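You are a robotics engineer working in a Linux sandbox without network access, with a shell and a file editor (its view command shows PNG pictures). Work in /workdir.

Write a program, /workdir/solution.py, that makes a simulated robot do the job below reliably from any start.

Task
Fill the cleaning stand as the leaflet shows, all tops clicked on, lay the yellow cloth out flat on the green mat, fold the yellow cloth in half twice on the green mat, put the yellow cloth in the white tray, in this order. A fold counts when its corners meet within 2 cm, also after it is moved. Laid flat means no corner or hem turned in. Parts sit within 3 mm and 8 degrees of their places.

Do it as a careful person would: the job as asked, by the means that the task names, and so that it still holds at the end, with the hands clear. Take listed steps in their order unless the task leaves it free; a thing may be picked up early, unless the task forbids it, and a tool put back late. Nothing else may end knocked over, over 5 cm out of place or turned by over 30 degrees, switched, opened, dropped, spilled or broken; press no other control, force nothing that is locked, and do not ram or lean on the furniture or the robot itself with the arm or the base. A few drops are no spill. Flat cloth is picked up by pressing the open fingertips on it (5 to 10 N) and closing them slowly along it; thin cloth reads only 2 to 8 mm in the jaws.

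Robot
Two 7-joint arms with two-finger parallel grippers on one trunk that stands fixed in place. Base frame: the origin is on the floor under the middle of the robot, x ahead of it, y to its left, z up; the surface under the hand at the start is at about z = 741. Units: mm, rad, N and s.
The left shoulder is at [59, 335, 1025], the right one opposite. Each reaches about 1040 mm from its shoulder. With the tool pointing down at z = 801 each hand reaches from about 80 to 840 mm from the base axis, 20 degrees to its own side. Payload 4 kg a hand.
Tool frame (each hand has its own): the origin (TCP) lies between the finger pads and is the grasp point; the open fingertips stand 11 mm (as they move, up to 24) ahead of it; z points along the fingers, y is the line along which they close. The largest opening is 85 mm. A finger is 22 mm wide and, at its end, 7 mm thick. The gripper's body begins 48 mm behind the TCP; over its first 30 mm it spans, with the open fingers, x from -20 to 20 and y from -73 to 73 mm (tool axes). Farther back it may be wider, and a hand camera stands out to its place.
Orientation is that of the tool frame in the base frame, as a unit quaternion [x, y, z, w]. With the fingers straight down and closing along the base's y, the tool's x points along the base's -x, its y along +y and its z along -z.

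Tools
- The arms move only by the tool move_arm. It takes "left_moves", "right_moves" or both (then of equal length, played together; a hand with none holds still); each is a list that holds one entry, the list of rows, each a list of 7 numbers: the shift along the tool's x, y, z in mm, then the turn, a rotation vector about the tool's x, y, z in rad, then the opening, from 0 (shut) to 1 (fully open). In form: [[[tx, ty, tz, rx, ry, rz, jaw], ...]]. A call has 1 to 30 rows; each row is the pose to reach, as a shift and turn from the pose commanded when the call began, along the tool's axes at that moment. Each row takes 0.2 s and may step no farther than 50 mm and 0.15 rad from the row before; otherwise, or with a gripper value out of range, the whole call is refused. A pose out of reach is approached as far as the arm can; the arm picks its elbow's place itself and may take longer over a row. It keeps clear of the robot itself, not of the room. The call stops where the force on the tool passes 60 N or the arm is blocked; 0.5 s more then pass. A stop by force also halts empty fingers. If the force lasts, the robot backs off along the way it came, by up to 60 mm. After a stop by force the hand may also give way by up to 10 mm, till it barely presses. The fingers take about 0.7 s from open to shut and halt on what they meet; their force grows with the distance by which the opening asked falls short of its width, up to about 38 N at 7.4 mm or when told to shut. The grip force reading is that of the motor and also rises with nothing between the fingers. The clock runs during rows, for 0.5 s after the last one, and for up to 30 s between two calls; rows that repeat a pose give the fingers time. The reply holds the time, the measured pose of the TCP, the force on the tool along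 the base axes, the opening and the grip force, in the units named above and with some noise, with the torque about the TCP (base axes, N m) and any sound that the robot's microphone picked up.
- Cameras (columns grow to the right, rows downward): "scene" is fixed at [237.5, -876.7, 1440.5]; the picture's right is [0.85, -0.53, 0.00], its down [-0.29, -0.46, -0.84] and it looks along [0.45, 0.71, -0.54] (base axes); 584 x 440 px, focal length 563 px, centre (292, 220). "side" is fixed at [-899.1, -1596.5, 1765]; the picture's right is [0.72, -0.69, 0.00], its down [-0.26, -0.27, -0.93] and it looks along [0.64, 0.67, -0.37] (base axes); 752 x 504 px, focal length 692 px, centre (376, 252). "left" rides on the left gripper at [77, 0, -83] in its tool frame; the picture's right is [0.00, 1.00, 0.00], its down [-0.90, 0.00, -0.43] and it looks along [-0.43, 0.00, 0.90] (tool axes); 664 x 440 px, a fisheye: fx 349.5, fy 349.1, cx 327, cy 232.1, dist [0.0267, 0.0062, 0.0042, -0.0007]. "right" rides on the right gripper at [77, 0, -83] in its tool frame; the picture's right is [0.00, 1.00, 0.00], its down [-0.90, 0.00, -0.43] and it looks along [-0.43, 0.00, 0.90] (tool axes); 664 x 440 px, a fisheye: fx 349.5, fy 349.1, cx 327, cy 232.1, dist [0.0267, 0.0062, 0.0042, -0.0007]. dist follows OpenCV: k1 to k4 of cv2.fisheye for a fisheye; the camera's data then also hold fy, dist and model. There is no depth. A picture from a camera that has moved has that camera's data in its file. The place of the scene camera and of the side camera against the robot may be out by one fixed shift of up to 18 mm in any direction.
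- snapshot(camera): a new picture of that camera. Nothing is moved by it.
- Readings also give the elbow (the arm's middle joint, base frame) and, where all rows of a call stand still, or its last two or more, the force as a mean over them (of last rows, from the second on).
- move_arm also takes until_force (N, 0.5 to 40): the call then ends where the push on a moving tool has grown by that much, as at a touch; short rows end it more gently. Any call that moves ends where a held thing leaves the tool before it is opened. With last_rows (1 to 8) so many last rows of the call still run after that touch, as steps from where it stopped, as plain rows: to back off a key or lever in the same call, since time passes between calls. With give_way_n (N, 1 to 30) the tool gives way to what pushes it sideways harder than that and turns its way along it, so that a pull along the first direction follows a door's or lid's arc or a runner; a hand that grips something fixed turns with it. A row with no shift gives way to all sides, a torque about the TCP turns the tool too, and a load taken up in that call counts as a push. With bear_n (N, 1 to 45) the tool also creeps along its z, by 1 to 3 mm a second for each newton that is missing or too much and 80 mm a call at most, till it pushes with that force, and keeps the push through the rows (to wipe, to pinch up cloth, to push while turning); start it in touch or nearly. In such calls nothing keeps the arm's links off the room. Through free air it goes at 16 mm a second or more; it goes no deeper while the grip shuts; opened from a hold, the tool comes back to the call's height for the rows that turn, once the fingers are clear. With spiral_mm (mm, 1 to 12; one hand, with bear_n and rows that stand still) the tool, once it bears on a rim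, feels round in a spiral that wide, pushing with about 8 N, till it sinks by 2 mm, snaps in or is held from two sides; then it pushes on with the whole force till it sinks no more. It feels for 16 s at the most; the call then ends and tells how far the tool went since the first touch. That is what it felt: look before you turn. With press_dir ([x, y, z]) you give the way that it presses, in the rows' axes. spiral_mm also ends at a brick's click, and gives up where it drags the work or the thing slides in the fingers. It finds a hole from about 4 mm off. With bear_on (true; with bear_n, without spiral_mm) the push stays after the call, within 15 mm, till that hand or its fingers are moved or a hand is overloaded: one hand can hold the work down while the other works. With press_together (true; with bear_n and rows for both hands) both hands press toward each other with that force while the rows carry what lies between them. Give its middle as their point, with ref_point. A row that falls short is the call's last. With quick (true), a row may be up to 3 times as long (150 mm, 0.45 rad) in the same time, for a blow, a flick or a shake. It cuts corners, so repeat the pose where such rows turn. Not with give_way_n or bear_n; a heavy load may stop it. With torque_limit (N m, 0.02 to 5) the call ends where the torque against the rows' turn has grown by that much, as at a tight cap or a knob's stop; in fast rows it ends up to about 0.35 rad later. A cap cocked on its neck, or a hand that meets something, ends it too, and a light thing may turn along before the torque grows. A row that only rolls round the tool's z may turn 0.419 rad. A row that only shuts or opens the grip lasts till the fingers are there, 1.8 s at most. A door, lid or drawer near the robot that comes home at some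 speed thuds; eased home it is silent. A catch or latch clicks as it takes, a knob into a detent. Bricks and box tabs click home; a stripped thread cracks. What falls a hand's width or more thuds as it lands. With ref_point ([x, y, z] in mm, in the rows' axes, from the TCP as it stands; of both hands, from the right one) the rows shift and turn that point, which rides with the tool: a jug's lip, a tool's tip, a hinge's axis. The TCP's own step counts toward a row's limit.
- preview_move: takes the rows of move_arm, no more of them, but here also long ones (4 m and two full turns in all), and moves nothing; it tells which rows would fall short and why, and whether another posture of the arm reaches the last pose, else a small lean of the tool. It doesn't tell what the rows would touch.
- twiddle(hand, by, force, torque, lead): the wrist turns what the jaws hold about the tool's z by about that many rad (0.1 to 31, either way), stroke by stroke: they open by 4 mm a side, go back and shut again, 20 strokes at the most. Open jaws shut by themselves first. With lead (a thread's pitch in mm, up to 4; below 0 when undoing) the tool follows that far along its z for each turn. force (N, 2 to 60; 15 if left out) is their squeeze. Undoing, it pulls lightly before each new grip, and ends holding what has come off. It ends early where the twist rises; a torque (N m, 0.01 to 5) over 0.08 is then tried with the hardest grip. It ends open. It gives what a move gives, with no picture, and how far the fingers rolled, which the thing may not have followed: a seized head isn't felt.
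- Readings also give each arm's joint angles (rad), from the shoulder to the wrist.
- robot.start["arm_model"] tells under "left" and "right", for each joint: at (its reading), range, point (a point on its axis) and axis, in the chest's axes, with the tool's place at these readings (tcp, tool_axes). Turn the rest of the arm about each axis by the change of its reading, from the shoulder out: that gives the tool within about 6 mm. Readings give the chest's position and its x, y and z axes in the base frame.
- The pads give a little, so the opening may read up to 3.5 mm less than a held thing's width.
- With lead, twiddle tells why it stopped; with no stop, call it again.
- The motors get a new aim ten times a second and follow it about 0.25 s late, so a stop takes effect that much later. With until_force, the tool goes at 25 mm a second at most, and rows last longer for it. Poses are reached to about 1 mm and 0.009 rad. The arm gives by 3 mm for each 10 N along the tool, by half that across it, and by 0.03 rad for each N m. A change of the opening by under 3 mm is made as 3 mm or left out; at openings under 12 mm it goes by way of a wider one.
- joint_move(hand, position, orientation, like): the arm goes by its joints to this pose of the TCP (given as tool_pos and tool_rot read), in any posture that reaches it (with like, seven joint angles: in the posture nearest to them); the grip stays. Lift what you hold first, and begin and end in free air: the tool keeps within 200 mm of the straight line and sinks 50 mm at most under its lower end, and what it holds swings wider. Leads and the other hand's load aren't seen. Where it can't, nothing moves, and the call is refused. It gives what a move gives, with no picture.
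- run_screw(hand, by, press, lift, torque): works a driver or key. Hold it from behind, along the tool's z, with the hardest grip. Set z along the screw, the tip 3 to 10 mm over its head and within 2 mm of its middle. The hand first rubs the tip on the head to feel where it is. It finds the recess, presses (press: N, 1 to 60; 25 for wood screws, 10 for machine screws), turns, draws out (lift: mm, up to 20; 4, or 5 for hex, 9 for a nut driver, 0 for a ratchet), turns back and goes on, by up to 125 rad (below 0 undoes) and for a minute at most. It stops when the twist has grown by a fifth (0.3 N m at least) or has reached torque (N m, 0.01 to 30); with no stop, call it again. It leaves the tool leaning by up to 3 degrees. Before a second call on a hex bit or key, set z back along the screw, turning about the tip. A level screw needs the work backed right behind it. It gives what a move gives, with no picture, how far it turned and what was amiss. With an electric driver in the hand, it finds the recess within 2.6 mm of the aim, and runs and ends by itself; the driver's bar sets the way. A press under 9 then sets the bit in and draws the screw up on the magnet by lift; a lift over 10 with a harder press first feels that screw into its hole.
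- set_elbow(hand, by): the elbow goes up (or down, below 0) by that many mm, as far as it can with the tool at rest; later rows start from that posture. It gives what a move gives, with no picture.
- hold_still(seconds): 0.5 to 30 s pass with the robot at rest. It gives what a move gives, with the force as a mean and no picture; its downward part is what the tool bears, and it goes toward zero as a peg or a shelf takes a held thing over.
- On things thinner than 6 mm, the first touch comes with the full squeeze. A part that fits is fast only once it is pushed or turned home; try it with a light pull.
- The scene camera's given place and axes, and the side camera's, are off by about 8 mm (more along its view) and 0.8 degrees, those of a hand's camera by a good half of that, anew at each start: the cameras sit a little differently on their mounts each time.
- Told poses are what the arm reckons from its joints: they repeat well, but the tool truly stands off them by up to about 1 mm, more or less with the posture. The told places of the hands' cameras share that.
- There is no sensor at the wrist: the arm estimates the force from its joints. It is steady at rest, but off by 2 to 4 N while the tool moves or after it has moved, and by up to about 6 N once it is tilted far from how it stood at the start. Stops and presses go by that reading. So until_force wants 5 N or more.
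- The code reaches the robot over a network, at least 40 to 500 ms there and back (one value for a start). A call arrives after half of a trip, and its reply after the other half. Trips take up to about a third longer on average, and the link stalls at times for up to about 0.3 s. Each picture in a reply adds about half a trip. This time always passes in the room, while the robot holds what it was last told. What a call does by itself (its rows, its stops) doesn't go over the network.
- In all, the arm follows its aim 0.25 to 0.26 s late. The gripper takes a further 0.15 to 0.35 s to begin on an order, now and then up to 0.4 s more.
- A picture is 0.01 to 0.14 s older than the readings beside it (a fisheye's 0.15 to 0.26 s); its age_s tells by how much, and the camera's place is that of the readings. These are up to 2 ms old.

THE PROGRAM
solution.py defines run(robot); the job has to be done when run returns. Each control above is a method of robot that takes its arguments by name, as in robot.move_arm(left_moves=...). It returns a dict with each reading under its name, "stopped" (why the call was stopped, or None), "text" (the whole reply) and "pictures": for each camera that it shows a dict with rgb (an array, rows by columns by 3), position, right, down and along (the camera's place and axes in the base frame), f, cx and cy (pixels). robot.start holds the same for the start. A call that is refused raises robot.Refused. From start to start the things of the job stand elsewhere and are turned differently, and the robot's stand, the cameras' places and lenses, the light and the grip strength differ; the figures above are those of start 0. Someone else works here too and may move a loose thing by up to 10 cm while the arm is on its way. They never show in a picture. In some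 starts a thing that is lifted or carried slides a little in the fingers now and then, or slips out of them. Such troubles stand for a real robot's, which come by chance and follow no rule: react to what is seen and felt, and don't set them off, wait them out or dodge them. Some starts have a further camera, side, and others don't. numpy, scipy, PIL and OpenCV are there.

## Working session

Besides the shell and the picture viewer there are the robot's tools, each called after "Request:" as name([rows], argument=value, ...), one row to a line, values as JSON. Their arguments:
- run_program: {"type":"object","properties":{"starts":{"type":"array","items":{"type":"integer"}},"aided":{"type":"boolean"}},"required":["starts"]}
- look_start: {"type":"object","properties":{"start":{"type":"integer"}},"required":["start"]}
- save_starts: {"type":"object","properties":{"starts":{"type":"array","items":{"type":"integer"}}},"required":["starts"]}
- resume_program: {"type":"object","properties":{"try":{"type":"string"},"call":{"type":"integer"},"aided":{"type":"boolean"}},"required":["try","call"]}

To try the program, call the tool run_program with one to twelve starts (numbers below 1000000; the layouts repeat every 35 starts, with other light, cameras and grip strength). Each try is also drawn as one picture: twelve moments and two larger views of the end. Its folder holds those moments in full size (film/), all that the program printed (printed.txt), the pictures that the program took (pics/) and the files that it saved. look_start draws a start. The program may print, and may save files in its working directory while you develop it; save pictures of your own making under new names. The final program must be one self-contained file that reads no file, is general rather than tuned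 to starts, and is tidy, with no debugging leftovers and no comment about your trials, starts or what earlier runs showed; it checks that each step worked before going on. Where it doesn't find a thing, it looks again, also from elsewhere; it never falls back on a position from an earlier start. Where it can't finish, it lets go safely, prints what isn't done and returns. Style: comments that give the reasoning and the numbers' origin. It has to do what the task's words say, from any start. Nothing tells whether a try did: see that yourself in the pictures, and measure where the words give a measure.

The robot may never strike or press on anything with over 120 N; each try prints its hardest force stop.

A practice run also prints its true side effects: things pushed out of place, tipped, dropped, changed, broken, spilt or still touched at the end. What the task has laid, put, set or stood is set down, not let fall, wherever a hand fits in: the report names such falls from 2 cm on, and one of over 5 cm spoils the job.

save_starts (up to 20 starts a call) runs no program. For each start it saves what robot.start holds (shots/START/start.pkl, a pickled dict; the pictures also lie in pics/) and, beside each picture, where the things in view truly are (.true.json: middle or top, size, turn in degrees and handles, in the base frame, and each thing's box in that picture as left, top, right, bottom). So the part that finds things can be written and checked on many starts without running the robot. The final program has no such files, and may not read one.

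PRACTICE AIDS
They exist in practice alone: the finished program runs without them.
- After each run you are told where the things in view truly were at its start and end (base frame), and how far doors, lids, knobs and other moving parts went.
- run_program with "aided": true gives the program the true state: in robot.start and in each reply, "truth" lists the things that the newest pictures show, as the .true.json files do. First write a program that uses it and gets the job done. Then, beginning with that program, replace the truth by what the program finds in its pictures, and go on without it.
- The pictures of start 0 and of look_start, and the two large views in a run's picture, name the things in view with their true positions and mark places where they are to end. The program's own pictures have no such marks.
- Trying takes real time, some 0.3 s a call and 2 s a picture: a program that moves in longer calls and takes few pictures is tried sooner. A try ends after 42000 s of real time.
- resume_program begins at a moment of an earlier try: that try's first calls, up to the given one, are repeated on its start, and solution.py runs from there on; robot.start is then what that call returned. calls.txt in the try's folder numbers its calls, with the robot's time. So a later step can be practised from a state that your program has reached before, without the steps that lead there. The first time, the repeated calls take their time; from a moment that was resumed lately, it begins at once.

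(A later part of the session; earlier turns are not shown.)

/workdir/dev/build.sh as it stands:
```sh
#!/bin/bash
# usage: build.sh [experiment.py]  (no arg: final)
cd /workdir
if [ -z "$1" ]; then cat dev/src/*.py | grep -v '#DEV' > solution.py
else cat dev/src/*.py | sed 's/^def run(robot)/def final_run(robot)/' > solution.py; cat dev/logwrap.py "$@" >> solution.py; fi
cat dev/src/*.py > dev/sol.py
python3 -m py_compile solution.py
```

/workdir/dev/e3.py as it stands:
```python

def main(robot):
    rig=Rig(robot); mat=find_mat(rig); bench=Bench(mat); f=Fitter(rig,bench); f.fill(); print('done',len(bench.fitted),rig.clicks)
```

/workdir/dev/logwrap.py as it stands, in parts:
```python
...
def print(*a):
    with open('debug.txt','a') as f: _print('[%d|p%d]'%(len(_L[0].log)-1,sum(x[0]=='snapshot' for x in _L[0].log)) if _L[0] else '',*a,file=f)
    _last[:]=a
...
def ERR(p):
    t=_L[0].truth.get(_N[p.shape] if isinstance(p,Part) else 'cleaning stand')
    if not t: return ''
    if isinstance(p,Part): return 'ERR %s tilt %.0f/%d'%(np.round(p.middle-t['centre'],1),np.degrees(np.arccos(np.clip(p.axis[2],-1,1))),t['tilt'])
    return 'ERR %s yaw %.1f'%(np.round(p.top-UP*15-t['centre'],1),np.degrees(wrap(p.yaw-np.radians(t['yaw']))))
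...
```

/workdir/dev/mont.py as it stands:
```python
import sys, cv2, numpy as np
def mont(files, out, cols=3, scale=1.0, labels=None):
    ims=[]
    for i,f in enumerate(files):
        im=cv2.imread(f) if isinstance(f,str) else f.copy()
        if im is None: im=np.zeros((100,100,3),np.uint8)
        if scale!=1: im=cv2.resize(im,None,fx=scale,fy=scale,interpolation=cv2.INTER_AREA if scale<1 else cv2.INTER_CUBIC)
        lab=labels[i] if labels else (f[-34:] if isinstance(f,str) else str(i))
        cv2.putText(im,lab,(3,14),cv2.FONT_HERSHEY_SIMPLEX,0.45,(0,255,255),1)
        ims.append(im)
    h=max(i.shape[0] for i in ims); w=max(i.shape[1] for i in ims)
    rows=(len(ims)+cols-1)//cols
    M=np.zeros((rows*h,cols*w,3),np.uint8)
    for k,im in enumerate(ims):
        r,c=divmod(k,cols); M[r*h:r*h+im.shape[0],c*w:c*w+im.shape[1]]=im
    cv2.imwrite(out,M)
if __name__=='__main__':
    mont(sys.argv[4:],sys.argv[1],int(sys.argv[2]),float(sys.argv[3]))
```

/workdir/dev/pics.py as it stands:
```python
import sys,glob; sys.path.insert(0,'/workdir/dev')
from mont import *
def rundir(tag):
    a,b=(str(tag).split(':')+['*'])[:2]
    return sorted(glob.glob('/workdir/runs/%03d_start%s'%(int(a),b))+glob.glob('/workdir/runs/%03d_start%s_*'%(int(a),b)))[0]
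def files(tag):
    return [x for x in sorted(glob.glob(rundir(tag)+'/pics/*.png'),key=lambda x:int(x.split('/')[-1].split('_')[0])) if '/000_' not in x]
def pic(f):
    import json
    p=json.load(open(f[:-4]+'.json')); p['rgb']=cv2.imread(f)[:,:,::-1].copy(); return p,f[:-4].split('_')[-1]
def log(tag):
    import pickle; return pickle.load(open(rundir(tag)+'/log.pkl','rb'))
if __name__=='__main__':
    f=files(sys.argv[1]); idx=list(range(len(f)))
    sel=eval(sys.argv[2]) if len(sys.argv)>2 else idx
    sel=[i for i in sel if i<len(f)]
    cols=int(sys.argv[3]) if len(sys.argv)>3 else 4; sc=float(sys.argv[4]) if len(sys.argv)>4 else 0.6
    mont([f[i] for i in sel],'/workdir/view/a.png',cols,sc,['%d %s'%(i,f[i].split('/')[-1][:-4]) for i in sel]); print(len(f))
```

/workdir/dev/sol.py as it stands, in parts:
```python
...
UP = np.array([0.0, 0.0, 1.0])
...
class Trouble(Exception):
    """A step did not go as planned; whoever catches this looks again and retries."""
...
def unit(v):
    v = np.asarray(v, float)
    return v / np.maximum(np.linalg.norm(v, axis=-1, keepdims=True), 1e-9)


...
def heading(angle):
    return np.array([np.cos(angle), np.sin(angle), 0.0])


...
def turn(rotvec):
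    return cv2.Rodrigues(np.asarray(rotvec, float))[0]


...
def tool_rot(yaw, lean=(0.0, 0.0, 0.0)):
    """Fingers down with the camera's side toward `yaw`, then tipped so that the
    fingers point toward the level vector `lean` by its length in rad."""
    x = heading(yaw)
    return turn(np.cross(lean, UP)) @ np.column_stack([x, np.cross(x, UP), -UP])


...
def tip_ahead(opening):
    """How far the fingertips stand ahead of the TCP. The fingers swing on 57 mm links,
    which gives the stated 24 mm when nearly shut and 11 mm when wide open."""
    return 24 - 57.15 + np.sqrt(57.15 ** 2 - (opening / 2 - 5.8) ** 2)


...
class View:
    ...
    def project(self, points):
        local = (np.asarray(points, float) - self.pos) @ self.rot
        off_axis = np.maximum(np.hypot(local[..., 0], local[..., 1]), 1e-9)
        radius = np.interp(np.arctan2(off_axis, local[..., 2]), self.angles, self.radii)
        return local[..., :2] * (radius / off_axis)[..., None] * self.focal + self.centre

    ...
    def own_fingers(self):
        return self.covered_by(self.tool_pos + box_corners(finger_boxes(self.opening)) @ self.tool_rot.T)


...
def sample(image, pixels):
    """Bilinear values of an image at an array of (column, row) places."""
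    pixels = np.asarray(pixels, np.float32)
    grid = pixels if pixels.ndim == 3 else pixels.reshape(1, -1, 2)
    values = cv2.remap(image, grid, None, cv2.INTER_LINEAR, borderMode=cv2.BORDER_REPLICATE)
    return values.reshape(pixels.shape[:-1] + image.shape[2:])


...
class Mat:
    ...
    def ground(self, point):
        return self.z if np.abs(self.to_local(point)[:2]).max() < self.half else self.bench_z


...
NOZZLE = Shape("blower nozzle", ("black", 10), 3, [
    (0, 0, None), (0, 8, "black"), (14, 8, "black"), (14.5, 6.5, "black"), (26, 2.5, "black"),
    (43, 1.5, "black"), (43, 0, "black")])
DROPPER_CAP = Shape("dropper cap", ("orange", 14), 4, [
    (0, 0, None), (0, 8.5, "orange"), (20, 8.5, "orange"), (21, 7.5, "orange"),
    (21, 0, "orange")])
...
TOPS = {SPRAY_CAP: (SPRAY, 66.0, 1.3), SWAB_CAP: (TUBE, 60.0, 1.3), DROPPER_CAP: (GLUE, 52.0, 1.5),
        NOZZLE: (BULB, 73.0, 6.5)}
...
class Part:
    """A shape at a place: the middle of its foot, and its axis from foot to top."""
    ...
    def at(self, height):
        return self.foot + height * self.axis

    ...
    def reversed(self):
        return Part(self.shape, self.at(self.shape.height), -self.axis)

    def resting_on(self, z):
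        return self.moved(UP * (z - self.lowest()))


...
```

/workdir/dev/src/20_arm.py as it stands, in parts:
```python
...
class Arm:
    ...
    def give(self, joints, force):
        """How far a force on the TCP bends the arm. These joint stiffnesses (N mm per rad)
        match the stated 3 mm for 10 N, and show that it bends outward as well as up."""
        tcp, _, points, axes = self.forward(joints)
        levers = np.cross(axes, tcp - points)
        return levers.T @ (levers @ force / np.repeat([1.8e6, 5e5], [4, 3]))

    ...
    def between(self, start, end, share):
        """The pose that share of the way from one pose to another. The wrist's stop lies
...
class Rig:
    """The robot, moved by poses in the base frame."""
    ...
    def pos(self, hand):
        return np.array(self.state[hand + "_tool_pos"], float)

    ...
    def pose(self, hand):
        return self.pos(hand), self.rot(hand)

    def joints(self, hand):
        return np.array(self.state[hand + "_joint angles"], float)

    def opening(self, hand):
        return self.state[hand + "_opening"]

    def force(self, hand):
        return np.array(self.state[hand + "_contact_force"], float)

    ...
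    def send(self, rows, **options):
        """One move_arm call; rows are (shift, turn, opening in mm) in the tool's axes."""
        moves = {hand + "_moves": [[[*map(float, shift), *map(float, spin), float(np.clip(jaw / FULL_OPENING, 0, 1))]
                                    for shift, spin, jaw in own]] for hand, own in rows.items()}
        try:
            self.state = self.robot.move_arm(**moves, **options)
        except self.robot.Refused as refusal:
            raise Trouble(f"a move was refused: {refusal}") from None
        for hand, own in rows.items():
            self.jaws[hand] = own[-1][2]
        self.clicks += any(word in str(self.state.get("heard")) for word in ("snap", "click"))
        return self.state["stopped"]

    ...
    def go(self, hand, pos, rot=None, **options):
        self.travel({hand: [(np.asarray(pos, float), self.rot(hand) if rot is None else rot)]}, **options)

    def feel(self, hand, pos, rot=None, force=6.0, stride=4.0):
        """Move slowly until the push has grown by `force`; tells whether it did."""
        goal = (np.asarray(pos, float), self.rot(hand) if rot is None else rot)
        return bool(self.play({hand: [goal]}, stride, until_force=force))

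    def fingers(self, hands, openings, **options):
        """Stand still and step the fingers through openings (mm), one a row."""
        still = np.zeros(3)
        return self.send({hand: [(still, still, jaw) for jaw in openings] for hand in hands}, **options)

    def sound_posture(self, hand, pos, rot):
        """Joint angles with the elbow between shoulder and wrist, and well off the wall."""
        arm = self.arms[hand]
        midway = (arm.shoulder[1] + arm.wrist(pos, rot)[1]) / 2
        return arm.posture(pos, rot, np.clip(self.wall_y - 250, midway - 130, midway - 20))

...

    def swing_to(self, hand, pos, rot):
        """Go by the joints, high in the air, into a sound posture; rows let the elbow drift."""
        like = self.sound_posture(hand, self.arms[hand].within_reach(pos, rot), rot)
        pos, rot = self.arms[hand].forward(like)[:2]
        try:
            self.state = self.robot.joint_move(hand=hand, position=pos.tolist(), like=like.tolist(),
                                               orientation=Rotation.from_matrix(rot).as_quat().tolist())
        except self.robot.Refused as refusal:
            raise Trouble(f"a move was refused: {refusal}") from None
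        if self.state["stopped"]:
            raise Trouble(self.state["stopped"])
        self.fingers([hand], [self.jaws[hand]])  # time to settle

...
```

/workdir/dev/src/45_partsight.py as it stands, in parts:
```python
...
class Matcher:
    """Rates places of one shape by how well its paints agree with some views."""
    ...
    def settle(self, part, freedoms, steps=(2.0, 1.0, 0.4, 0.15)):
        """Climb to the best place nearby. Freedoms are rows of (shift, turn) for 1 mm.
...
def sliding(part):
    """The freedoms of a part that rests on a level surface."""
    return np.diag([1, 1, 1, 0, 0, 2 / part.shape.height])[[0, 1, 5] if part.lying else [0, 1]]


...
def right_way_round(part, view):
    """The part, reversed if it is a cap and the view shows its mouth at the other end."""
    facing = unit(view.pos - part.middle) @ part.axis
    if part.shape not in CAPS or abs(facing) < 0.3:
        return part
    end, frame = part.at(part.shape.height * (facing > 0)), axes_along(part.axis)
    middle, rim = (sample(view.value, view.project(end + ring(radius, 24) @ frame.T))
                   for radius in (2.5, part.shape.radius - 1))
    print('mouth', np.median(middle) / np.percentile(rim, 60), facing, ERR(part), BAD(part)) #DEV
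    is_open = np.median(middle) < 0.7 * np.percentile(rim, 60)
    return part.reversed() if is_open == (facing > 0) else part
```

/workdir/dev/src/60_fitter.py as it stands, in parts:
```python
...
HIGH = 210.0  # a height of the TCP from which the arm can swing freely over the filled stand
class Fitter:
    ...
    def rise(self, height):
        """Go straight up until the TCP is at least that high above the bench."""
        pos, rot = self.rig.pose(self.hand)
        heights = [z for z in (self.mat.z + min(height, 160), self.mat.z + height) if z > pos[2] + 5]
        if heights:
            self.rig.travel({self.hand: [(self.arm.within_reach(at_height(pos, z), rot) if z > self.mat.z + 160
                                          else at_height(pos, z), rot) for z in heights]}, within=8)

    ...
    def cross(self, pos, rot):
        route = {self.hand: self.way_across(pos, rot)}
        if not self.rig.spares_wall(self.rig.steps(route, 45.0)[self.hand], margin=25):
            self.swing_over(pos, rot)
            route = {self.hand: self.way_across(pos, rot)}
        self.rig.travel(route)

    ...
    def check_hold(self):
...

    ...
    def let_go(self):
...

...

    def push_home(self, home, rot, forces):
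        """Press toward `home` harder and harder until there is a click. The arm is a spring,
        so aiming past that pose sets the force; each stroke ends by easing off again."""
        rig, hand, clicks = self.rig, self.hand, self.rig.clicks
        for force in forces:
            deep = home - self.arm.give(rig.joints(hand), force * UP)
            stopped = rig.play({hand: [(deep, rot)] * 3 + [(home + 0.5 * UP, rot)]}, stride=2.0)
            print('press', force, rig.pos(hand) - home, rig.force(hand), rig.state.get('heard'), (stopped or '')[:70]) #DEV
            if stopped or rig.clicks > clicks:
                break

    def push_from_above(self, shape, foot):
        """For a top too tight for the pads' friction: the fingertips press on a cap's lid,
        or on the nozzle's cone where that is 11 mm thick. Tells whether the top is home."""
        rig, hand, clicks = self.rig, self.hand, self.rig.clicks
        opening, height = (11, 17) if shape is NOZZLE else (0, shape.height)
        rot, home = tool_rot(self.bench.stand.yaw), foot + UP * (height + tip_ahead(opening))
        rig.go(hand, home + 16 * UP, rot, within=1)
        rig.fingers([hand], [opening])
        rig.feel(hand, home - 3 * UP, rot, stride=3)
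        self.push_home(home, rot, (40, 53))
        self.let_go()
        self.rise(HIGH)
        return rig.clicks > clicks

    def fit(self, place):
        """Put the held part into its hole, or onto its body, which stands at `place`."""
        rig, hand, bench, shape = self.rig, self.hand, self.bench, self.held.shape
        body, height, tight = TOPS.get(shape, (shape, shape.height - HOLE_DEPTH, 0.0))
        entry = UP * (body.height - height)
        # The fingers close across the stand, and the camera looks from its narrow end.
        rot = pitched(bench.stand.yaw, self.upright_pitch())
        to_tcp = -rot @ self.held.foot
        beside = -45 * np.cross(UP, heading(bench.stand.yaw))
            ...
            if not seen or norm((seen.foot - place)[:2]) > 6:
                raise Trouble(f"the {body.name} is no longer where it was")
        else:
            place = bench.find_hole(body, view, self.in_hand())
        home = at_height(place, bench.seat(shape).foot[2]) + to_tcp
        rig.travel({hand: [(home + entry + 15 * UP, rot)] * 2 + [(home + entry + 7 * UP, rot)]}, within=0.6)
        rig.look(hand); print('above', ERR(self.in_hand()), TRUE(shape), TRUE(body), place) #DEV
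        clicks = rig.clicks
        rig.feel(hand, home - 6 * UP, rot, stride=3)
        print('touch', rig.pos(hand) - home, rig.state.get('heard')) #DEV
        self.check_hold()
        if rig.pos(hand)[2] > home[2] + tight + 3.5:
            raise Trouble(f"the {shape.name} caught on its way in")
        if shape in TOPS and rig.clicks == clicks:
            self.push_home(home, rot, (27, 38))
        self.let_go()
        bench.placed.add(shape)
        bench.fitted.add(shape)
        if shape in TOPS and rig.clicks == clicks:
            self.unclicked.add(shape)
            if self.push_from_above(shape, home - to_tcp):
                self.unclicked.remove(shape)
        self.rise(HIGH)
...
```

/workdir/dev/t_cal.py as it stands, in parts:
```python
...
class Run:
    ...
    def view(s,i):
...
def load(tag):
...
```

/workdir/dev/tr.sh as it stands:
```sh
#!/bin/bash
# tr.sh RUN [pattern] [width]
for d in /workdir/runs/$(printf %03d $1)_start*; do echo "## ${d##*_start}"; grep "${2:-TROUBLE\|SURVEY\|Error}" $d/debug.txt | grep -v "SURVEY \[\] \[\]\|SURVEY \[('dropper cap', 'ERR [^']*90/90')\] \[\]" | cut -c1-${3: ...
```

View /workdir/view/a.png

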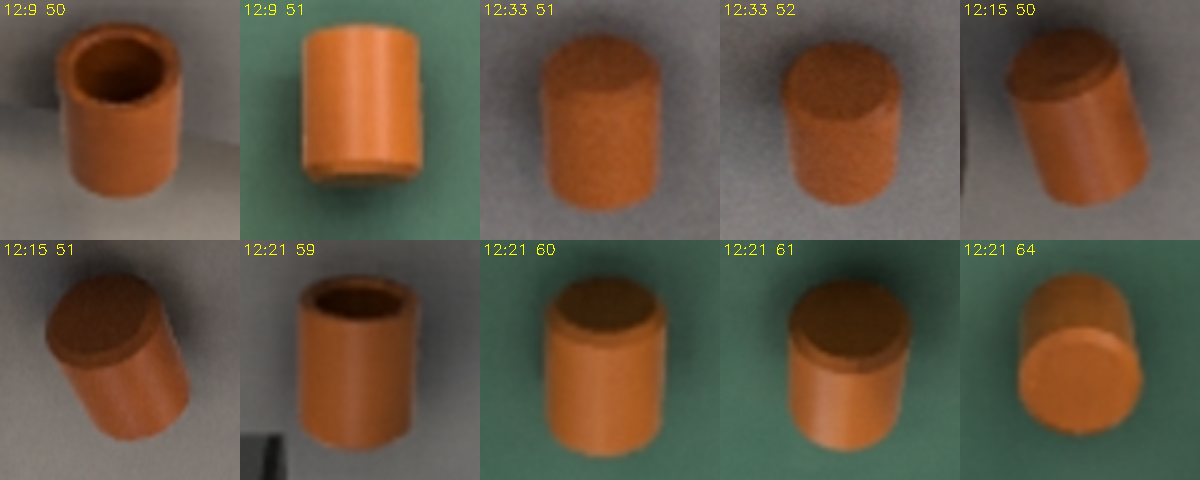

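```bash
cd /workdir && python3 - <<'E'
p='dev/src/45_partsight.py'; s=open(p).read()
a=s.index("    end, frame = part.at(")
s=s[:a]+'''    # A mouth is dark within a lighter rim. A lid's edge may catch the light too, but not on
    # the side that is turned away from the camera.
    end, aside = part.at(part.shape.height * (facing > 0)), unit(np.cross(part.axis, view.pos - part.middle))
    arc = np.array([turn(part.axis * angle) @ aside for angle in np.linspace(0.5, np.pi - 0.5, 11)])
    radii = part.shape.radius * np.linspace(0, 1, 21)[:, None, None]
    vivid = sample(view.value * view.saturation, view.project(end + radii * arc)).mean(axis=1)
    is_open = vivid[:10].min() < 0.83 * vivid[14:].max()
    print('mouth %.2f %.2f' % (vivid[:10].min() / vivid[14:].max(), facing), ERR(part)) #DEV
    return part.reversed() if is_open == (facing > 0) else part
'''
open(p,'w').write(s)

p='dev/src/20_arm.py'; s=open(p).read()
s=s.replace('''    def sound_posture(self''','''    def press(self, hand, force, floor):
        """Push down harder and harder, till there is a click, that force is reached or the
        TCP has sunk to the height `floor`; then ease off. The arm is a spring, so the aim
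        goes on against the way that it bends, which keeps the push straight."""
        clicks, sunk, still, jaw = self.clicks, np.zeros(3), np.zeros(3), self.jaws[hand]
        for _ in range(14):
            missing = force - self.force(hand)[2]
            if self.clicks > clicks or missing < 2 or self.pos(hand)[2] < floor:
                break
            step = -self.arms[hand].give(self.joints(hand), min(1.3 * missing, 13) * UP) @ self.rot(hand)
            stopped = self.send({hand: [(step * share, still, jaw) for share in (0.5, 1, 1, 1)]})
            sunk = still if stopped else sunk + step  # a stop takes the aim back by itself
            print('press', self.pos(hand) - UP * floor, self.force(hand), self.state.get('heard'), self.opening(hand), (stopped or '')[:70]) #DEV
            if stopped:
                break
        self.send({hand: [(-sunk * share, still, jaw) for share in (0.25, 0.5, 0.75, 1, 1)]})

    def sound_posture(self''')
s=s.replace('''        except self.robot.Refused as refusal:
            raise Trouble(f"a move was refused: {refusal}") from None
        if self.state["stopped"]:''','''        except self.robot.Refused:
            if halvings == 0:
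                return self.go(hand, pos, rot, within=10)
            self.swing_to(hand, *self.arms[hand].between(self.pose(hand), (pos, rot), 0.5), halvings - 1)
            return self.swing_to(hand, pos, rot, halvings - 1)
        if self.state["stopped"]:''')
s=s.replace('''    def swing_to(self, hand, pos, rot):
        """Go by the joints, high in the air, into a sound posture; rows let the elbow drift."""''','''    def swing_to(self, hand, pos, rot, halvings=2):
        """Go by the joints, high in the air, into a sound posture; rows let the elbow drift.
        Where the robot finds no way, it goes in shorter stages."""''')
open(p,'w').write(s)

p='dev/src/60_fitter.py'; s=open(p).read()
a=s.index("    def push_home"); b=s.index("    def fit(self")
s=s[:a]+'''    def push_from_above(self, shape, foot):
        """For a top too tight for the pads' friction: the shut fingertips press on a cap's lid,
        or on the nozzle's cone just above its shoulder. Tells whether the top clicked."""
        rig, hand, clicks = self.rig, self.hand, self.rig.clicks
        rot = tool_rot(self.bench.stand.yaw)
        home = foot + UP * ((15 if shape is NOZZLE else shape.height) + tip_ahead(0))
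        rig.go(hand, home + 30 * UP, rot, within=1)
        rig.go(hand, home + (TOPS[shape][2] + 4) * UP, rot, within=1)
        rig.fingers([hand], [0])
        rig.feel(hand, home - 3 * UP, rot, stride=3)
        rig.press(hand, 54, home[2] - 4)  # push fits take 45 N at most; the robot stops at 60
        self.let_go()
        self.rise(HIGH)
        return rig.clicks > clicks

'''+s[b:]
s=s.replace('''        rig.feel(hand, home - 6 * UP, rot, stride=3)
        print('touch', rig.pos(hand) - home, rig.state.get('heard')) #DEV
        self.check_hold()
        if rig.pos(hand)[2] > home[2] + tight + 3.5:
            raise''','''        for force in (6, 10):  # a graze, or the force reading's own error, may stop the first
            rig.feel(hand, home - 6 * UP, rot, force, stride=3)
            print('touch', rig.pos(hand) - home, rig.state.get('heard')) #DEV
            self.check_hold()
            if rig.pos(hand)[2] < home[2] + tight + 2.5:
                break
        else:
            raise''')
s=s.replace("self.push_home(home, rot, (27, 38))","rig.press(hand, 48, home[2] - 2.5)")
open(p,'w').write(s)
E
dev/build.sh dev/e3.py; cat > dev/t_mouth2.py <<'E'
from t_cal import *
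for tag,idx in eval(sys.argv[1]):
    R=load(tag)
    for i in idx:
        v=R.view(i); t=R.tr[i]['dropper cap']; M=Matcher(DROPPER_CAP,[v],[v.own_fingers()])
        axes=[UP] if t['tilt']<45 else [heading(a) for a in np.arange(8)*np.pi/8]
        P=[Part(DROPPER_CAP,np.array(t['centre'])-10.5*a,a).resting_on(R.mat.ground(t['centre'])) for a in axes]
        p=max((M.settle(p,sliding(p)) for p in P),key=lambda f:f[1])[0]; print(tag,i,end=' '); right_way_round(p,v)
E
python3 dev/t_mouth2.py "[('12:9',[50,51]),('12:33',[51,52,55]),('12:15',[50,51]),('12:21',[59,60,61,64])]"
```

```text
12:9 50 mouth 0.74 -0.76 
12:9 51 12:33 51 mouth 1.05 -0.63 
12:33 52 mouth 1.05 -0.83 
12:33 55 mouth 1.03 0.87 
12:15 50 mouth 1.14 0.59 
12:15 51 mouth 1.07 -0.78 
12:21 59 mouth 0.73 -0.45 
12:21 60 mouth 1.02 -0.61 
12:21 61 mouth 1.08 -0.81 
12:21 64 mouth 0.98 0.89 
```

```bash
cd /workdir && sed -i 's/< 0.83 \* vivid/< 0.86 * vivid/' dev/src/45_partsight.py && dev/build.sh dev/e3.py
```

```text
(no output)
```

Request:
run_program(starts=[9,33,15,32], aided=true)

```text
start 9: the program ran to its end; ended at 682 s after 322 calls; force stops 0; side effects: none; picture: runs/013_start9/film.png
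truly, at the start (base frame, mm): screen spray bottle middle [533.0, 370.0, 784.0], turned 117.0 degrees; dust blower bulb middle [562.0, 461.0, 780.0], turned 165.0 degrees; glue remover bottle middle [540.0, 229.0, 773.0], turned 165.0 degrees; swab tube middle [591.0, 222.0, 776.0], turned -89.0 degrees; lens brush middle [476.0, 279.0, 774.0], turned -113.0 degrees; spray cap middle [591.0, 352.0, 752.0], turned -99.0 degrees; blower nozzle middle [464.0, 436.0, 747.0], turned -171.0 degrees; dropper cap middle [566.0, 522.0, 748.0], turned -71.0 degrees; swab cap middle [548.0, 280.0, 748.0], turned -37.0 degrees; yellow cloth middle [530.0, -365.0, 758.0], its own corners [[615.0, -366.0, 747.0], [562.0, -432.0, 740.0], [451.0, -357.0, 740.0], [530.0, -256.0, 743.0]], 29% lying open; green mat top [620.0, 6.0, 742.0], turned -89.0 degrees; tray top [860.0, -318.0, 743.0], turned -85.0 degrees; cleaning stand middle [683.0, 337.0, 754.0], turned -89.0 degrees
truly, at the end (base frame, mm): screen spray bottle middle [680.0, 412.0, 791.0], turned 116.0 degrees; dust blower bulb middle [682.0, 358.0, 788.0], turned 163.0 degrees; glue remover bottle middle [682.0, 311.0, 781.0], turned 125.0 degrees; swab tube middle [683.0, 277.0, 784.0], turned -91.0 degrees; lens brush middle [684.0, 246.0, 782.0], turned -114.0 degrees; spray cap middle [680.0, 412.0, 827.0], turned -66.0 degrees; blower nozzle middle [682.0, 358.0, 842.0], turned -102.0 degrees; dropper cap middle [682.0, 311.0, 810.0], turned -100.0 degrees; swab cap middle [683.0, 277.0, 817.0], turned -39.0 degrees; yellow cloth middle [530.0, -365.0, 758.0], its own corners [[615.0, -366.0, 747.0], [562.0, -432.0, 740.0], [451.0, -357.0, 740.0], [530.0, -256.0, 743.0]], 29% lying open; green mat top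 [620.0, 6.0, 742.0], turned -89.0 degrees; tray top [860.0, -318.0, 743.0], turned -85.0 degrees; cleaning stand middle [682.0, 335.0, 754.0], turned -89.0 degrees; leaflet middle [946.0, 287.0, 872.0], turned -86.0 degrees; teal mailer left inner wall middle [568.0, -607.0, 741.0], turned to 0.0 degrees (shut 90.0, open 0.0); teal mailer left wall top middle [569.0, -645.0, 741.0], turned to 0.0 degrees (shut 90.0, open 0.0)
truly, parts that move: teal mailer left inner wall turns from 90 (shut) to 0 (open) degrees: 0 at the start, 0 to 0 on the way, 0 at the end; teal mailer left wall top turns from 90 (shut) to 0 (open) degrees: 0 at the start, 0 to 0 on the way, 0 at the end; teal mailer left front ear turns from 90 (shut) to 0 (open) degrees: -0 at the start, -0 to -0 on the way, -0 at the end; teal mailer left outer wall turns from 90 (shut) to 0 (open) degrees: 0 at the start, 0 to 0 on the way, 0 at the end
real 575 s; done 9 4

start 33: the program ran to its end; ended at 661 s after 337 calls; force stops 0; side effects: none; picture: runs/013_start33/film.png
truly, at the start (base frame, mm): screen spray bottle middle [467.0, 250.0, 792.0], turned 106.0 degrees; dust blower bulb middle [557.0, 433.0, 789.0], turned -5.0 degrees; glue remover bottle middle [591.0, 252.0, 782.0], turned -16.0 degrees; swab tube middle [411.0, 246.0, 758.0], turned 5.0 degrees; lens brush middle [375.0, 246.0, 783.0], turned -68.0 degrees; spray cap middle [342.0, 424.0, 761.0], turned -7.0 degrees; blower nozzle middle [483.0, 391.0, 756.0], turned -107.0 degrees; dropper cap middle [394.0, 306.0, 757.0], turned 123.0 degrees; swab cap middle [546.0, 319.0, 757.0], turned 100.0 degrees; yellow cloth middle [488.0, -317.0, 765.0], its own corners [[574.0, -292.0, 749.0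], [544.0, -372.0, 749.0], [419.0, -341.0, 749.0], [420.0, -204.0, 749.0]], 32% lying open; green mat top [591.0, 12.0, 750.0], turned -87.0 degrees; tray top [843.0, -313.0, 752.0], turned -92.0 degrees; cleaning stand middle [642.0, 345.0, 763.0], turned -87.0 degrees
truly, at the end (base frame, mm): screen spray bottle middle [635.0, 420.0, 800.0], turned 105.0 degrees; dust blower bulb middle [639.0, 367.0, 797.0], turned -36.0 degrees; glue remover bottle middle [641.0, 319.0, 790.0], turned -107.0 degrees; swab tube middle [644.0, 285.0, 793.0], turned -149.0 degrees; lens brush middle [645.0, 254.0, 791.0], turned -68.0 degrees; spray cap middle [635.0, 420.0, 835.0], turned -9.0 degrees; blower nozzle middle [638.0, 367.0, 850.0], turned 72.0 degrees; dropper cap middle [641.0, 319.0, 819.0], turned 64.0 degrees; swab cap middle [644.0, 285.0, 825.0], turned 101.0 degrees; yellow cloth middle [488.0, -317.0, 765.0], its own corners [[574.0, -292.0, 749.0], [544.0, -372.0, 749.0], [419.0, -341.0, 749.0], [420.0, -204.0, 749.0]], 32% lying open; green mat top [591.0, 12.0, 750.0], turned -87.0 degrees; tray top [843.0, -313.0, 752.0], turned -92.0 degrees; cleaning stand middle [641.0, 343.0, 763.0], turned -87.0 degrees; leaflet middle [904.0, 177.0, 881.0], turned -86.0 degrees; teal mailer left inner wall middle [563.0, -603.0, 750.0], turned to 0.0 degrees (shut 90.0, open 0.0); teal mailer left wall top middle [565.0, -640.0, 750.0], turned to 0.0 degrees (shut 90.0, open 0.0)
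truly, parts that move: teal mailer left inner wall turns from 90 (shut) to 0 (open) degrees: 0 at the start, 0 to 0 on the way, 0 at the end; teal mailer left wall top turns from 90 (shut) to 0 (open) degrees: 0 at the start, 0 to 0 on the way, 0 at the end; teal mailer left front ear turns from 90 (shut) to 0 (open) degrees: -0 at the start, -0 to -0 on the way, -0 at the end; teal mailer left outer wall turns from 90 (shut) to 0 (open) degrees: 0 at the start, 0 to 0 on the way, 0 at the end
real 579 s; done 9 4

start 15: the program ran to its end; ended at 576 s after 318 calls; force stops 0; side effects: none; picture: runs/013_start15/film.png
truly, at the start (base frame, mm): screen spray bottle middle [523.0, 427.0, 792.0], turned 167.0 degrees; dust blower bulb middle [557.0, 327.0, 789.0], turned -108.0 degrees; glue remover bottle middle [678.0, 445.0, 782.0], turned 159.0 degrees; swab tube middle [544.0, 237.0, 785.0], turned 142.0 degrees; lens brush middle [439.0, 274.0, 783.0], turned -115.0 degrees; spray cap middle [494.0, 200.0, 761.0], turned 122.0 degrees; blower nozzle middle [470.0, 352.0, 756.0], turned 177.0 degrees; dropper cap middle [458.0, 458.0, 757.0], turned -164.0 degrees; swab cap middle [383.0, 407.0, 757.0], turned -48.0 degrees; yellow cloth middle [460.0, -363.0, 766.0], its own corners [[546.0, -339.0, 749.0], [506.0, -418.0, 749.0], [392.0, -364.0, 749.0], [414.0, -238.0, 749.0]], 31% lying open; green mat top [590.0, -25.0, 750.0], turned -90.0 degrees; tray top [758.0, -361.0, 752.0], turned -84.0 degrees; cleaning stand middle [662.0, 304.0, 763.0], turned -90.0 degrees; white tray middle [758.0, -361.0, 761.0], turned -84.0 degrees
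truly, at the end (base frame, mm): screen spray bottle middle [663.0, 381.0, 800.0], turned 168.0 degrees; dust blower bulb middle [662.0, 327.0, 797.0], turned -108.0 degrees; glue remover bottle middle [662.0, 280.0, 790.0], turned 159.0 degrees; swab tube middle [661.0, 245.0, 793.0], turned 143.0 degrees; lens brush middle [660.0, 215.0, 791.0], turned -116.0 degrees; spray cap middle [663.0, 381.0, 835.0], turned 122.0 degrees; blower nozzle middle [662.0, 327.0, 851.0], turned -105.0 degrees; dropper cap middle [662.0, 280.0, 819.0], turned 45.0 degrees; swab cap middle [661.0, 245.0, 825.0], turned -47.0 degrees; yellow cloth middle [460.0, -363.0, 766.0], its own corners [[546.0, -339.0, 749.0], [506.0, -418.0, 749.0], [392.0, -364.0, 749.0], [414.0, -238.0, 749.0]], 31% lying open; green mat top [590.0, -25.0, 750.0], turned -90.0 degrees; tray top [758.0, -361.0, 752.0], turned -84.0 degrees; cleaning stand middle [661.0, 304.0, 763.0], turned -90.0 degrees; leaflet middle [943.0, 185.0, 881.0], turned -92.0 degrees; teal mailer left inner wall middle [522.0, -637.0, 750.0], turned to 0.0 degrees (shut 90.0, open 0.0); teal mailer left wall top middle [522.0, -674.0, 750.0], turned to 0.0 degrees (shut 90.0, open 0.0)
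truly, parts that move: teal mailer left inner wall turns from 90 (shut) to 0 (open) degrees: 0 at the start, 0 to 0 on the way, 0 at the end; teal mailer left wall top turns from 90 (shut) to 0 (open) degrees: 0 at the start, 0 to 0 on the way, 0 at the end; teal mailer left front ear turns from 90 (shut) to 0 (open) degrees: -0 at the start, -0 to -0 on the way, -0 at the end
real 508 s; done 9 4

start 32: the program ran to its end; ended at 646 s after 322 calls; force stops 0; side effects: none; picture: runs/013_start32/film.png
truly, at the start (base frame, mm): screen spray bottle middle [593.0, 341.0, 787.0], turned 99.0 degrees; dust blower bulb middle [525.0, 439.0, 783.0], turned -130.0 degrees; glue remover bottle middle [457.0, 368.0, 777.0], turned 56.0 degrees; swab tube middle [595.0, 527.0, 780.0], turned -78.0 degrees; lens brush middle [542.0, 376.0, 777.0], turned -104.0 degrees; spray cap middle [526.0, 291.0, 756.0], turned 118.0 degrees; blower nozzle middle [395.0, 513.0, 751.0], turned 133.0 degrees; dropper cap middle [454.0, 299.0, 751.0], turned -128.0 degrees; swab cap middle [536.0, 505.0, 752.0], turned -34.0 degrees; yellow cloth middle [614.0, -365.0, 762.0], its own corners [[692.0, -355.0, 753.0], [657.0, -426.0, 745.0], [547.0, -355.0, 745.0], [625.0, -260.0, 746.0]], 24% lying open; green mat top [661.0, 55.0, 745.0], turned -84.0 degrees; tray top [869.0, -291.0, 747.0], turned -93.0 degrees; cleaning stand middle [694.0, 391.0, 758.0], turned -84.0 degrees
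truly, at the end (base frame, mm): screen spray bottle middle [685.0, 466.0, 795.0], turned 99.0 degrees; dust blower bulb middle [691.0, 413.0, 791.0], turned -133.0 degrees; glue remover bottle middle [696.0, 365.0, 785.0], turned 56.0 degrees; swab tube middle [700.0, 331.0, 788.0], turned -79.0 degrees; lens brush middle [703.0, 301.0, 785.0], turned -105.0 degrees; spray cap middle [685.0, 466.0, 830.0], turned 117.0 degrees; blower nozzle middle [692.0, 413.0, 845.0], turned -97.0 degrees; dropper cap middle [696.0, 365.0, 813.0], turned 71.0 degrees; swab cap middle [700.0, 331.0, 820.0], turned -36.0 degrees; yellow cloth middle [614.0, -365.0, 762.0], its own corners [[692.0, -355.0, 753.0], [657.0, -426.0, 745.0], [547.0, -355.0, 745.0], [625.0, -260.0, 746.0]], 24% lying open; green mat top [661.0, 55.0, 745.0], turned -84.0 degrees; tray top [869.0, -291.0, 747.0], turned -93.0 degrees; cleaning stand middle [693.0, 389.0, 758.0], turned -84.0 degrees; leaflet middle [963.0, 328.0, 876.0], turned -80.0 degrees; teal mailer left inner wall middle [666.0, -560.0, 744.0], turned to 0.0 degrees (shut 90.0, open 0.0); teal mailer left front ear middle [576.0, -654.0, 744.0], turned to -0.0 degrees (shut 90.0, open 0.0)
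truly, parts that move: teal mailer left inner wall turns from 90 (shut) to 0 (open) degrees: 0 at the start, 0 to 0 on the way, 0 at the end; teal mailer left front ear turns from 90 (shut) to 0 (open) degrees: -0 at the start, -0 to -0 on the way, -0 at the end; teal mailer left wall top turns from 90 (shut) to 0 (open) degrees: 0 at the start, 0 to 0 on the way, 0 at the end; teal mailer left outer wall turns from 90 (shut) to 0 (open) degrees: 0 at the start, 0 to 0 on the way, 0 at the end
real 555 s; done 9 4
```

```bash
cd /workdir && dev/tr.sh 13; grep -h "press" runs/013_start33/debug.txt | cut -c1-100; grep -h "snap" runs/013*/debug.txt | sed 's/.*\] \[\(.*\)\] snap.*/\1/' | tr '\n' ';'; git init -q . 2>/dev/null; cp -r dev/src dev/src_r13
```

```text
## 15
## 32
## 33
[67|p18] SURVEY [('swab tube', 'ERR [-0.4  1.1 -0.3] tilt 90/90'), ('dropper cap', 'ERR [-1.   0.9 -0.8] tilt 90/90')] []
## 9
[176|p44] press [635.2 420.5   3.9] [ 0.2 -0.5  3.8] None 24.3 
[177|p44] press [634.8 420.3   3.9] [ 0.7 -0.4  6.1] None 24.3 
[178|p44] press [634.5 420.1   3.9] [ 2.2 -0.1  9.6] None 24.3 
[179|p44] press [634.6 420.1   3.8] [ 2.   0.  13.8] None 24.3 
[180|p44] press [634.2 420.2   3.7] [ 3.2  0.  16.3] None 24.3 
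[181|p44] press [633.6 419.9   2.8] [ 4.1  0.  18.9] snap 24.3 
[207|p50] press [644.2 284.1   3.8] [-0.3  0.4  3.9] None 20.5 
[208|p50] press [643.2 284.3   3.4] [-0.1  0.3  8.1] None 20.5 
[209|p50] press [642.3 284.1   3.6] [ 0.5  0.4 12.5] None 20.5 
[210|p50] press [641.8 284.1   3.5] [ 0.3  0.3 16.7] None 20.5 
[211|p50] press [641.3 284.    2.3] [ 3.   0.8 17.9] snap 20.5 
[251|p58] press [641.6 318.5   3.7] [ 0.3 -1.7  3.3] None 17.1 
[252|p58] press [641.1 318.6   3.7] [ 0.7 -1.6  7. ] None 17.1 
[253|p58] press [640.4 318.1   3.4] [ 1.6 -1.3 10.9] None 17.1 
[254|p58] press [640.1 318.2   3.3] [ 2.5 -1.6 13.1] None 17.1 
[255|p58] press [639.8 318.4   2.7] [ 4.9 -1.4 15.4] snap 17.1 
[293|p65] press [638.5 366.    9.9] [1.7 0.2 3.8] None 16.0 
[294|p65] press [637.6 366.2   9.7] [2.5 0.  7.6] None 16.0 
[295|p65] press [637.1 365.5   9.4] [ 3.  -0.1 10. ] None 16.0 
[296|p65] press [636.8 365.    9. ] [ 3.4 -0.2 13.8] None 16.0 
[297|p65] press [635.3 365.3   8.6] [ 4.7 -0.2 16.9] None 16.0 
[298|p65] press [635.  365.3   7.9] [ 4.6 -0.4 19.4] None 16.0 
[299|p65] press [634.6 365.1   7.5] [ 4.7 -0.5 23.7] None 16.0 
[300|p65] press [633.3 365.    6.8] [ 5.9 -0.3 26.6] None 16.0 
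[301|p65] press [632.7 365.    6.3] [ 5.9 -0.1 29.4] None 16.0 
[302|p65] press [631.  366.5   3.8] [ 5.3  0.8 29.3] None 16.0 
[303|p65] press [630.1 366.2   1.1] [ 6.5  0.6 29.8] None 15.6 
[304|p65] press [629.6 366.1   1. ] [ 7.   0.4 33.7] None 15.6 
[305|p65] press [629.3 365.9   0.9] [ 7.6  0.6 36.5] None 15.6 
[306|p65] press [628.3 366.    0.8] [ 9.8  0.4 39.7] None 15.6 
[313|p65] press [638.7  366.3   15.43] [ 0.6 -1.1  4.6] None 4.9 
[314|p65] press [637.7  366.3   15.53] [ 1.2 -0.8  8.8] None 4.9 
[315|p65] press [637.2  366.2   15.53] [ 1.3 -0.9 12.4] None 4.9 
[316|p65] press [637.   366.3   15.23] [ 1.7 -0.8 15.8] None 4.9 
[317|p65] press [636.1  366.4   14.93] [ 2.  -0.6 20.1] None 4.9 
[318|p65] press [635.3  365.9   13.33] [ 3.1 -0.2 19.6] None 4.9 
[319|p65] press [634.5  365.8   12.03] [ 3.4 -0.5 23.2] snap 4.9 
 3.2  1.3 17.8; 1.6  0.8 13.2; 3.2  0.2 17.5; 6.2  0.7 21.8; 4.   1.9 24.3; 5.5  1.9 22.1; 3.   1.2 23.4; 5.3  1.2 24.9; 4.1  0.  18.9; 3.   0.8 17.9; 4.9 -1.4 15.4; 3.4 -0.5 23.2; 6.1  0.1 24. ; 3.  -1.2 21.2; 8.6 -0.2 29.3; 5.6  0.3 21.1;
```

```bash
cd /workdir && python3 - <<'E'
import sys; sys.path.insert(0,'dev')
from pics import *
F=[]
for s in (0,1,3,24):
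    f=files('6:%d'%s); F+=[f[12],f[14]]
mont(F,'view/a.png',4,0.6,['']*8)
E
ls runs | head -30; cat dev/e1.py | head -60
```

```text
003_start0
004_start1
005_start1
006_start0
006_start1
006_start24
006_start3
007_start24
008_start0
008_start33
008_start9
009_start0
009_start15
009_start19
009_start27
009_start33
009_start9
010_start15
010_start21
010_start28
010_start32
010_start33
010_start9
011_start9
012_start15
012_start21
012_start33
012_start9
013_start15
013_start32
def main(robot):
    g=Rig(robot); T=robot.truth
    m=np.array(T['green mat']['top']); 
    def mv(h,p,R,**k):
        s=g.move(h,p,R,**k); print('mv',h,np.round(p),np.round(g.pos(h)-p,1),s,g.state[h+'_elbow'],g.state[h+'_joint angles'],g.state['time_s'])
    def aim(h,target,dist,yaw,lean=(0,0,0),**k):
        R=tool_rot(yaw,np.array(lean,float)); d=R@unit([-0.2,0,1]); p=target-d*dist-R@[77,0,-83]
        mv(h,p,R,**k); g.look(h)
    mv('right',np.array([420,-380,1020.]),tool_rot(1.5))
    g.tuck_elbow('left',250)
    for h,sg in (('left',-1),('right',1)):
        c=m+[-70,-sg*70,0]
        o=g.arms[h].outward(c)
        for dist,yaw,lean in ((370,2.3*sg,0.2),(300,1.2*sg,0.5),(380,0,0.1),(250,0,0.7),(330,-1.2*sg,0.1),(230,-2.2*sg,0.15)):
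            aim(h,c,dist,o+yaw,heading(o)*lean)
        if h=='left':
            mv('left',np.array([480,m[1]+300,1050.]),tool_rot(0)); g.tuck_elbow('left',250)
    mv('right',np.array([480,-380,1020.]),tool_rot(0))
    c=np.array(T['yellow cloth']['centre'])
    for d in ((0,0),(0,60),(-60,0),(0,-60)):
        aim('right',c+[d[0],d[1],0],280,0,(0.3,0,0))
    s=np.array(T['cleaning stand']['centre'])
    aim('left',s+[-150,0,0],380,0,(0.3,0,0))
    aim('left',s+[-130,-60,0],380,-1.57)
    aim('left',s+[-130,20,0],330,-1.57,(0,0.2,0))
    aim('left',s,230,-1.57)
    aim('left',s,230,0,(0.2,0,0))
    for n in ['screen spray bottle','dust blower bulb','glue remover bottle','swab tube','lens brush','spray cap','blower nozzle','dropper cap','swab cap']:
        c=np.array(T[n]['centre']); c[2]=m[2]+135
        print(n)
        mv('left',c+[0,-45,0],tool_rot(-1.57,(0,0.1,0))); g.look('left')
    for x in (-220,-150,-80):
        mv('left',s+[x,-190,50],tool_rot(-1.57,(0,0.6,0))) if x!=-220 else (mv('left',s+[x,-190,130],tool_rot(-1.57,(0,0.6,0))),mv('left',s+[x,-190,50],tool_rot(-1.57,(0,0.6,0))))
        g.look('left')
```

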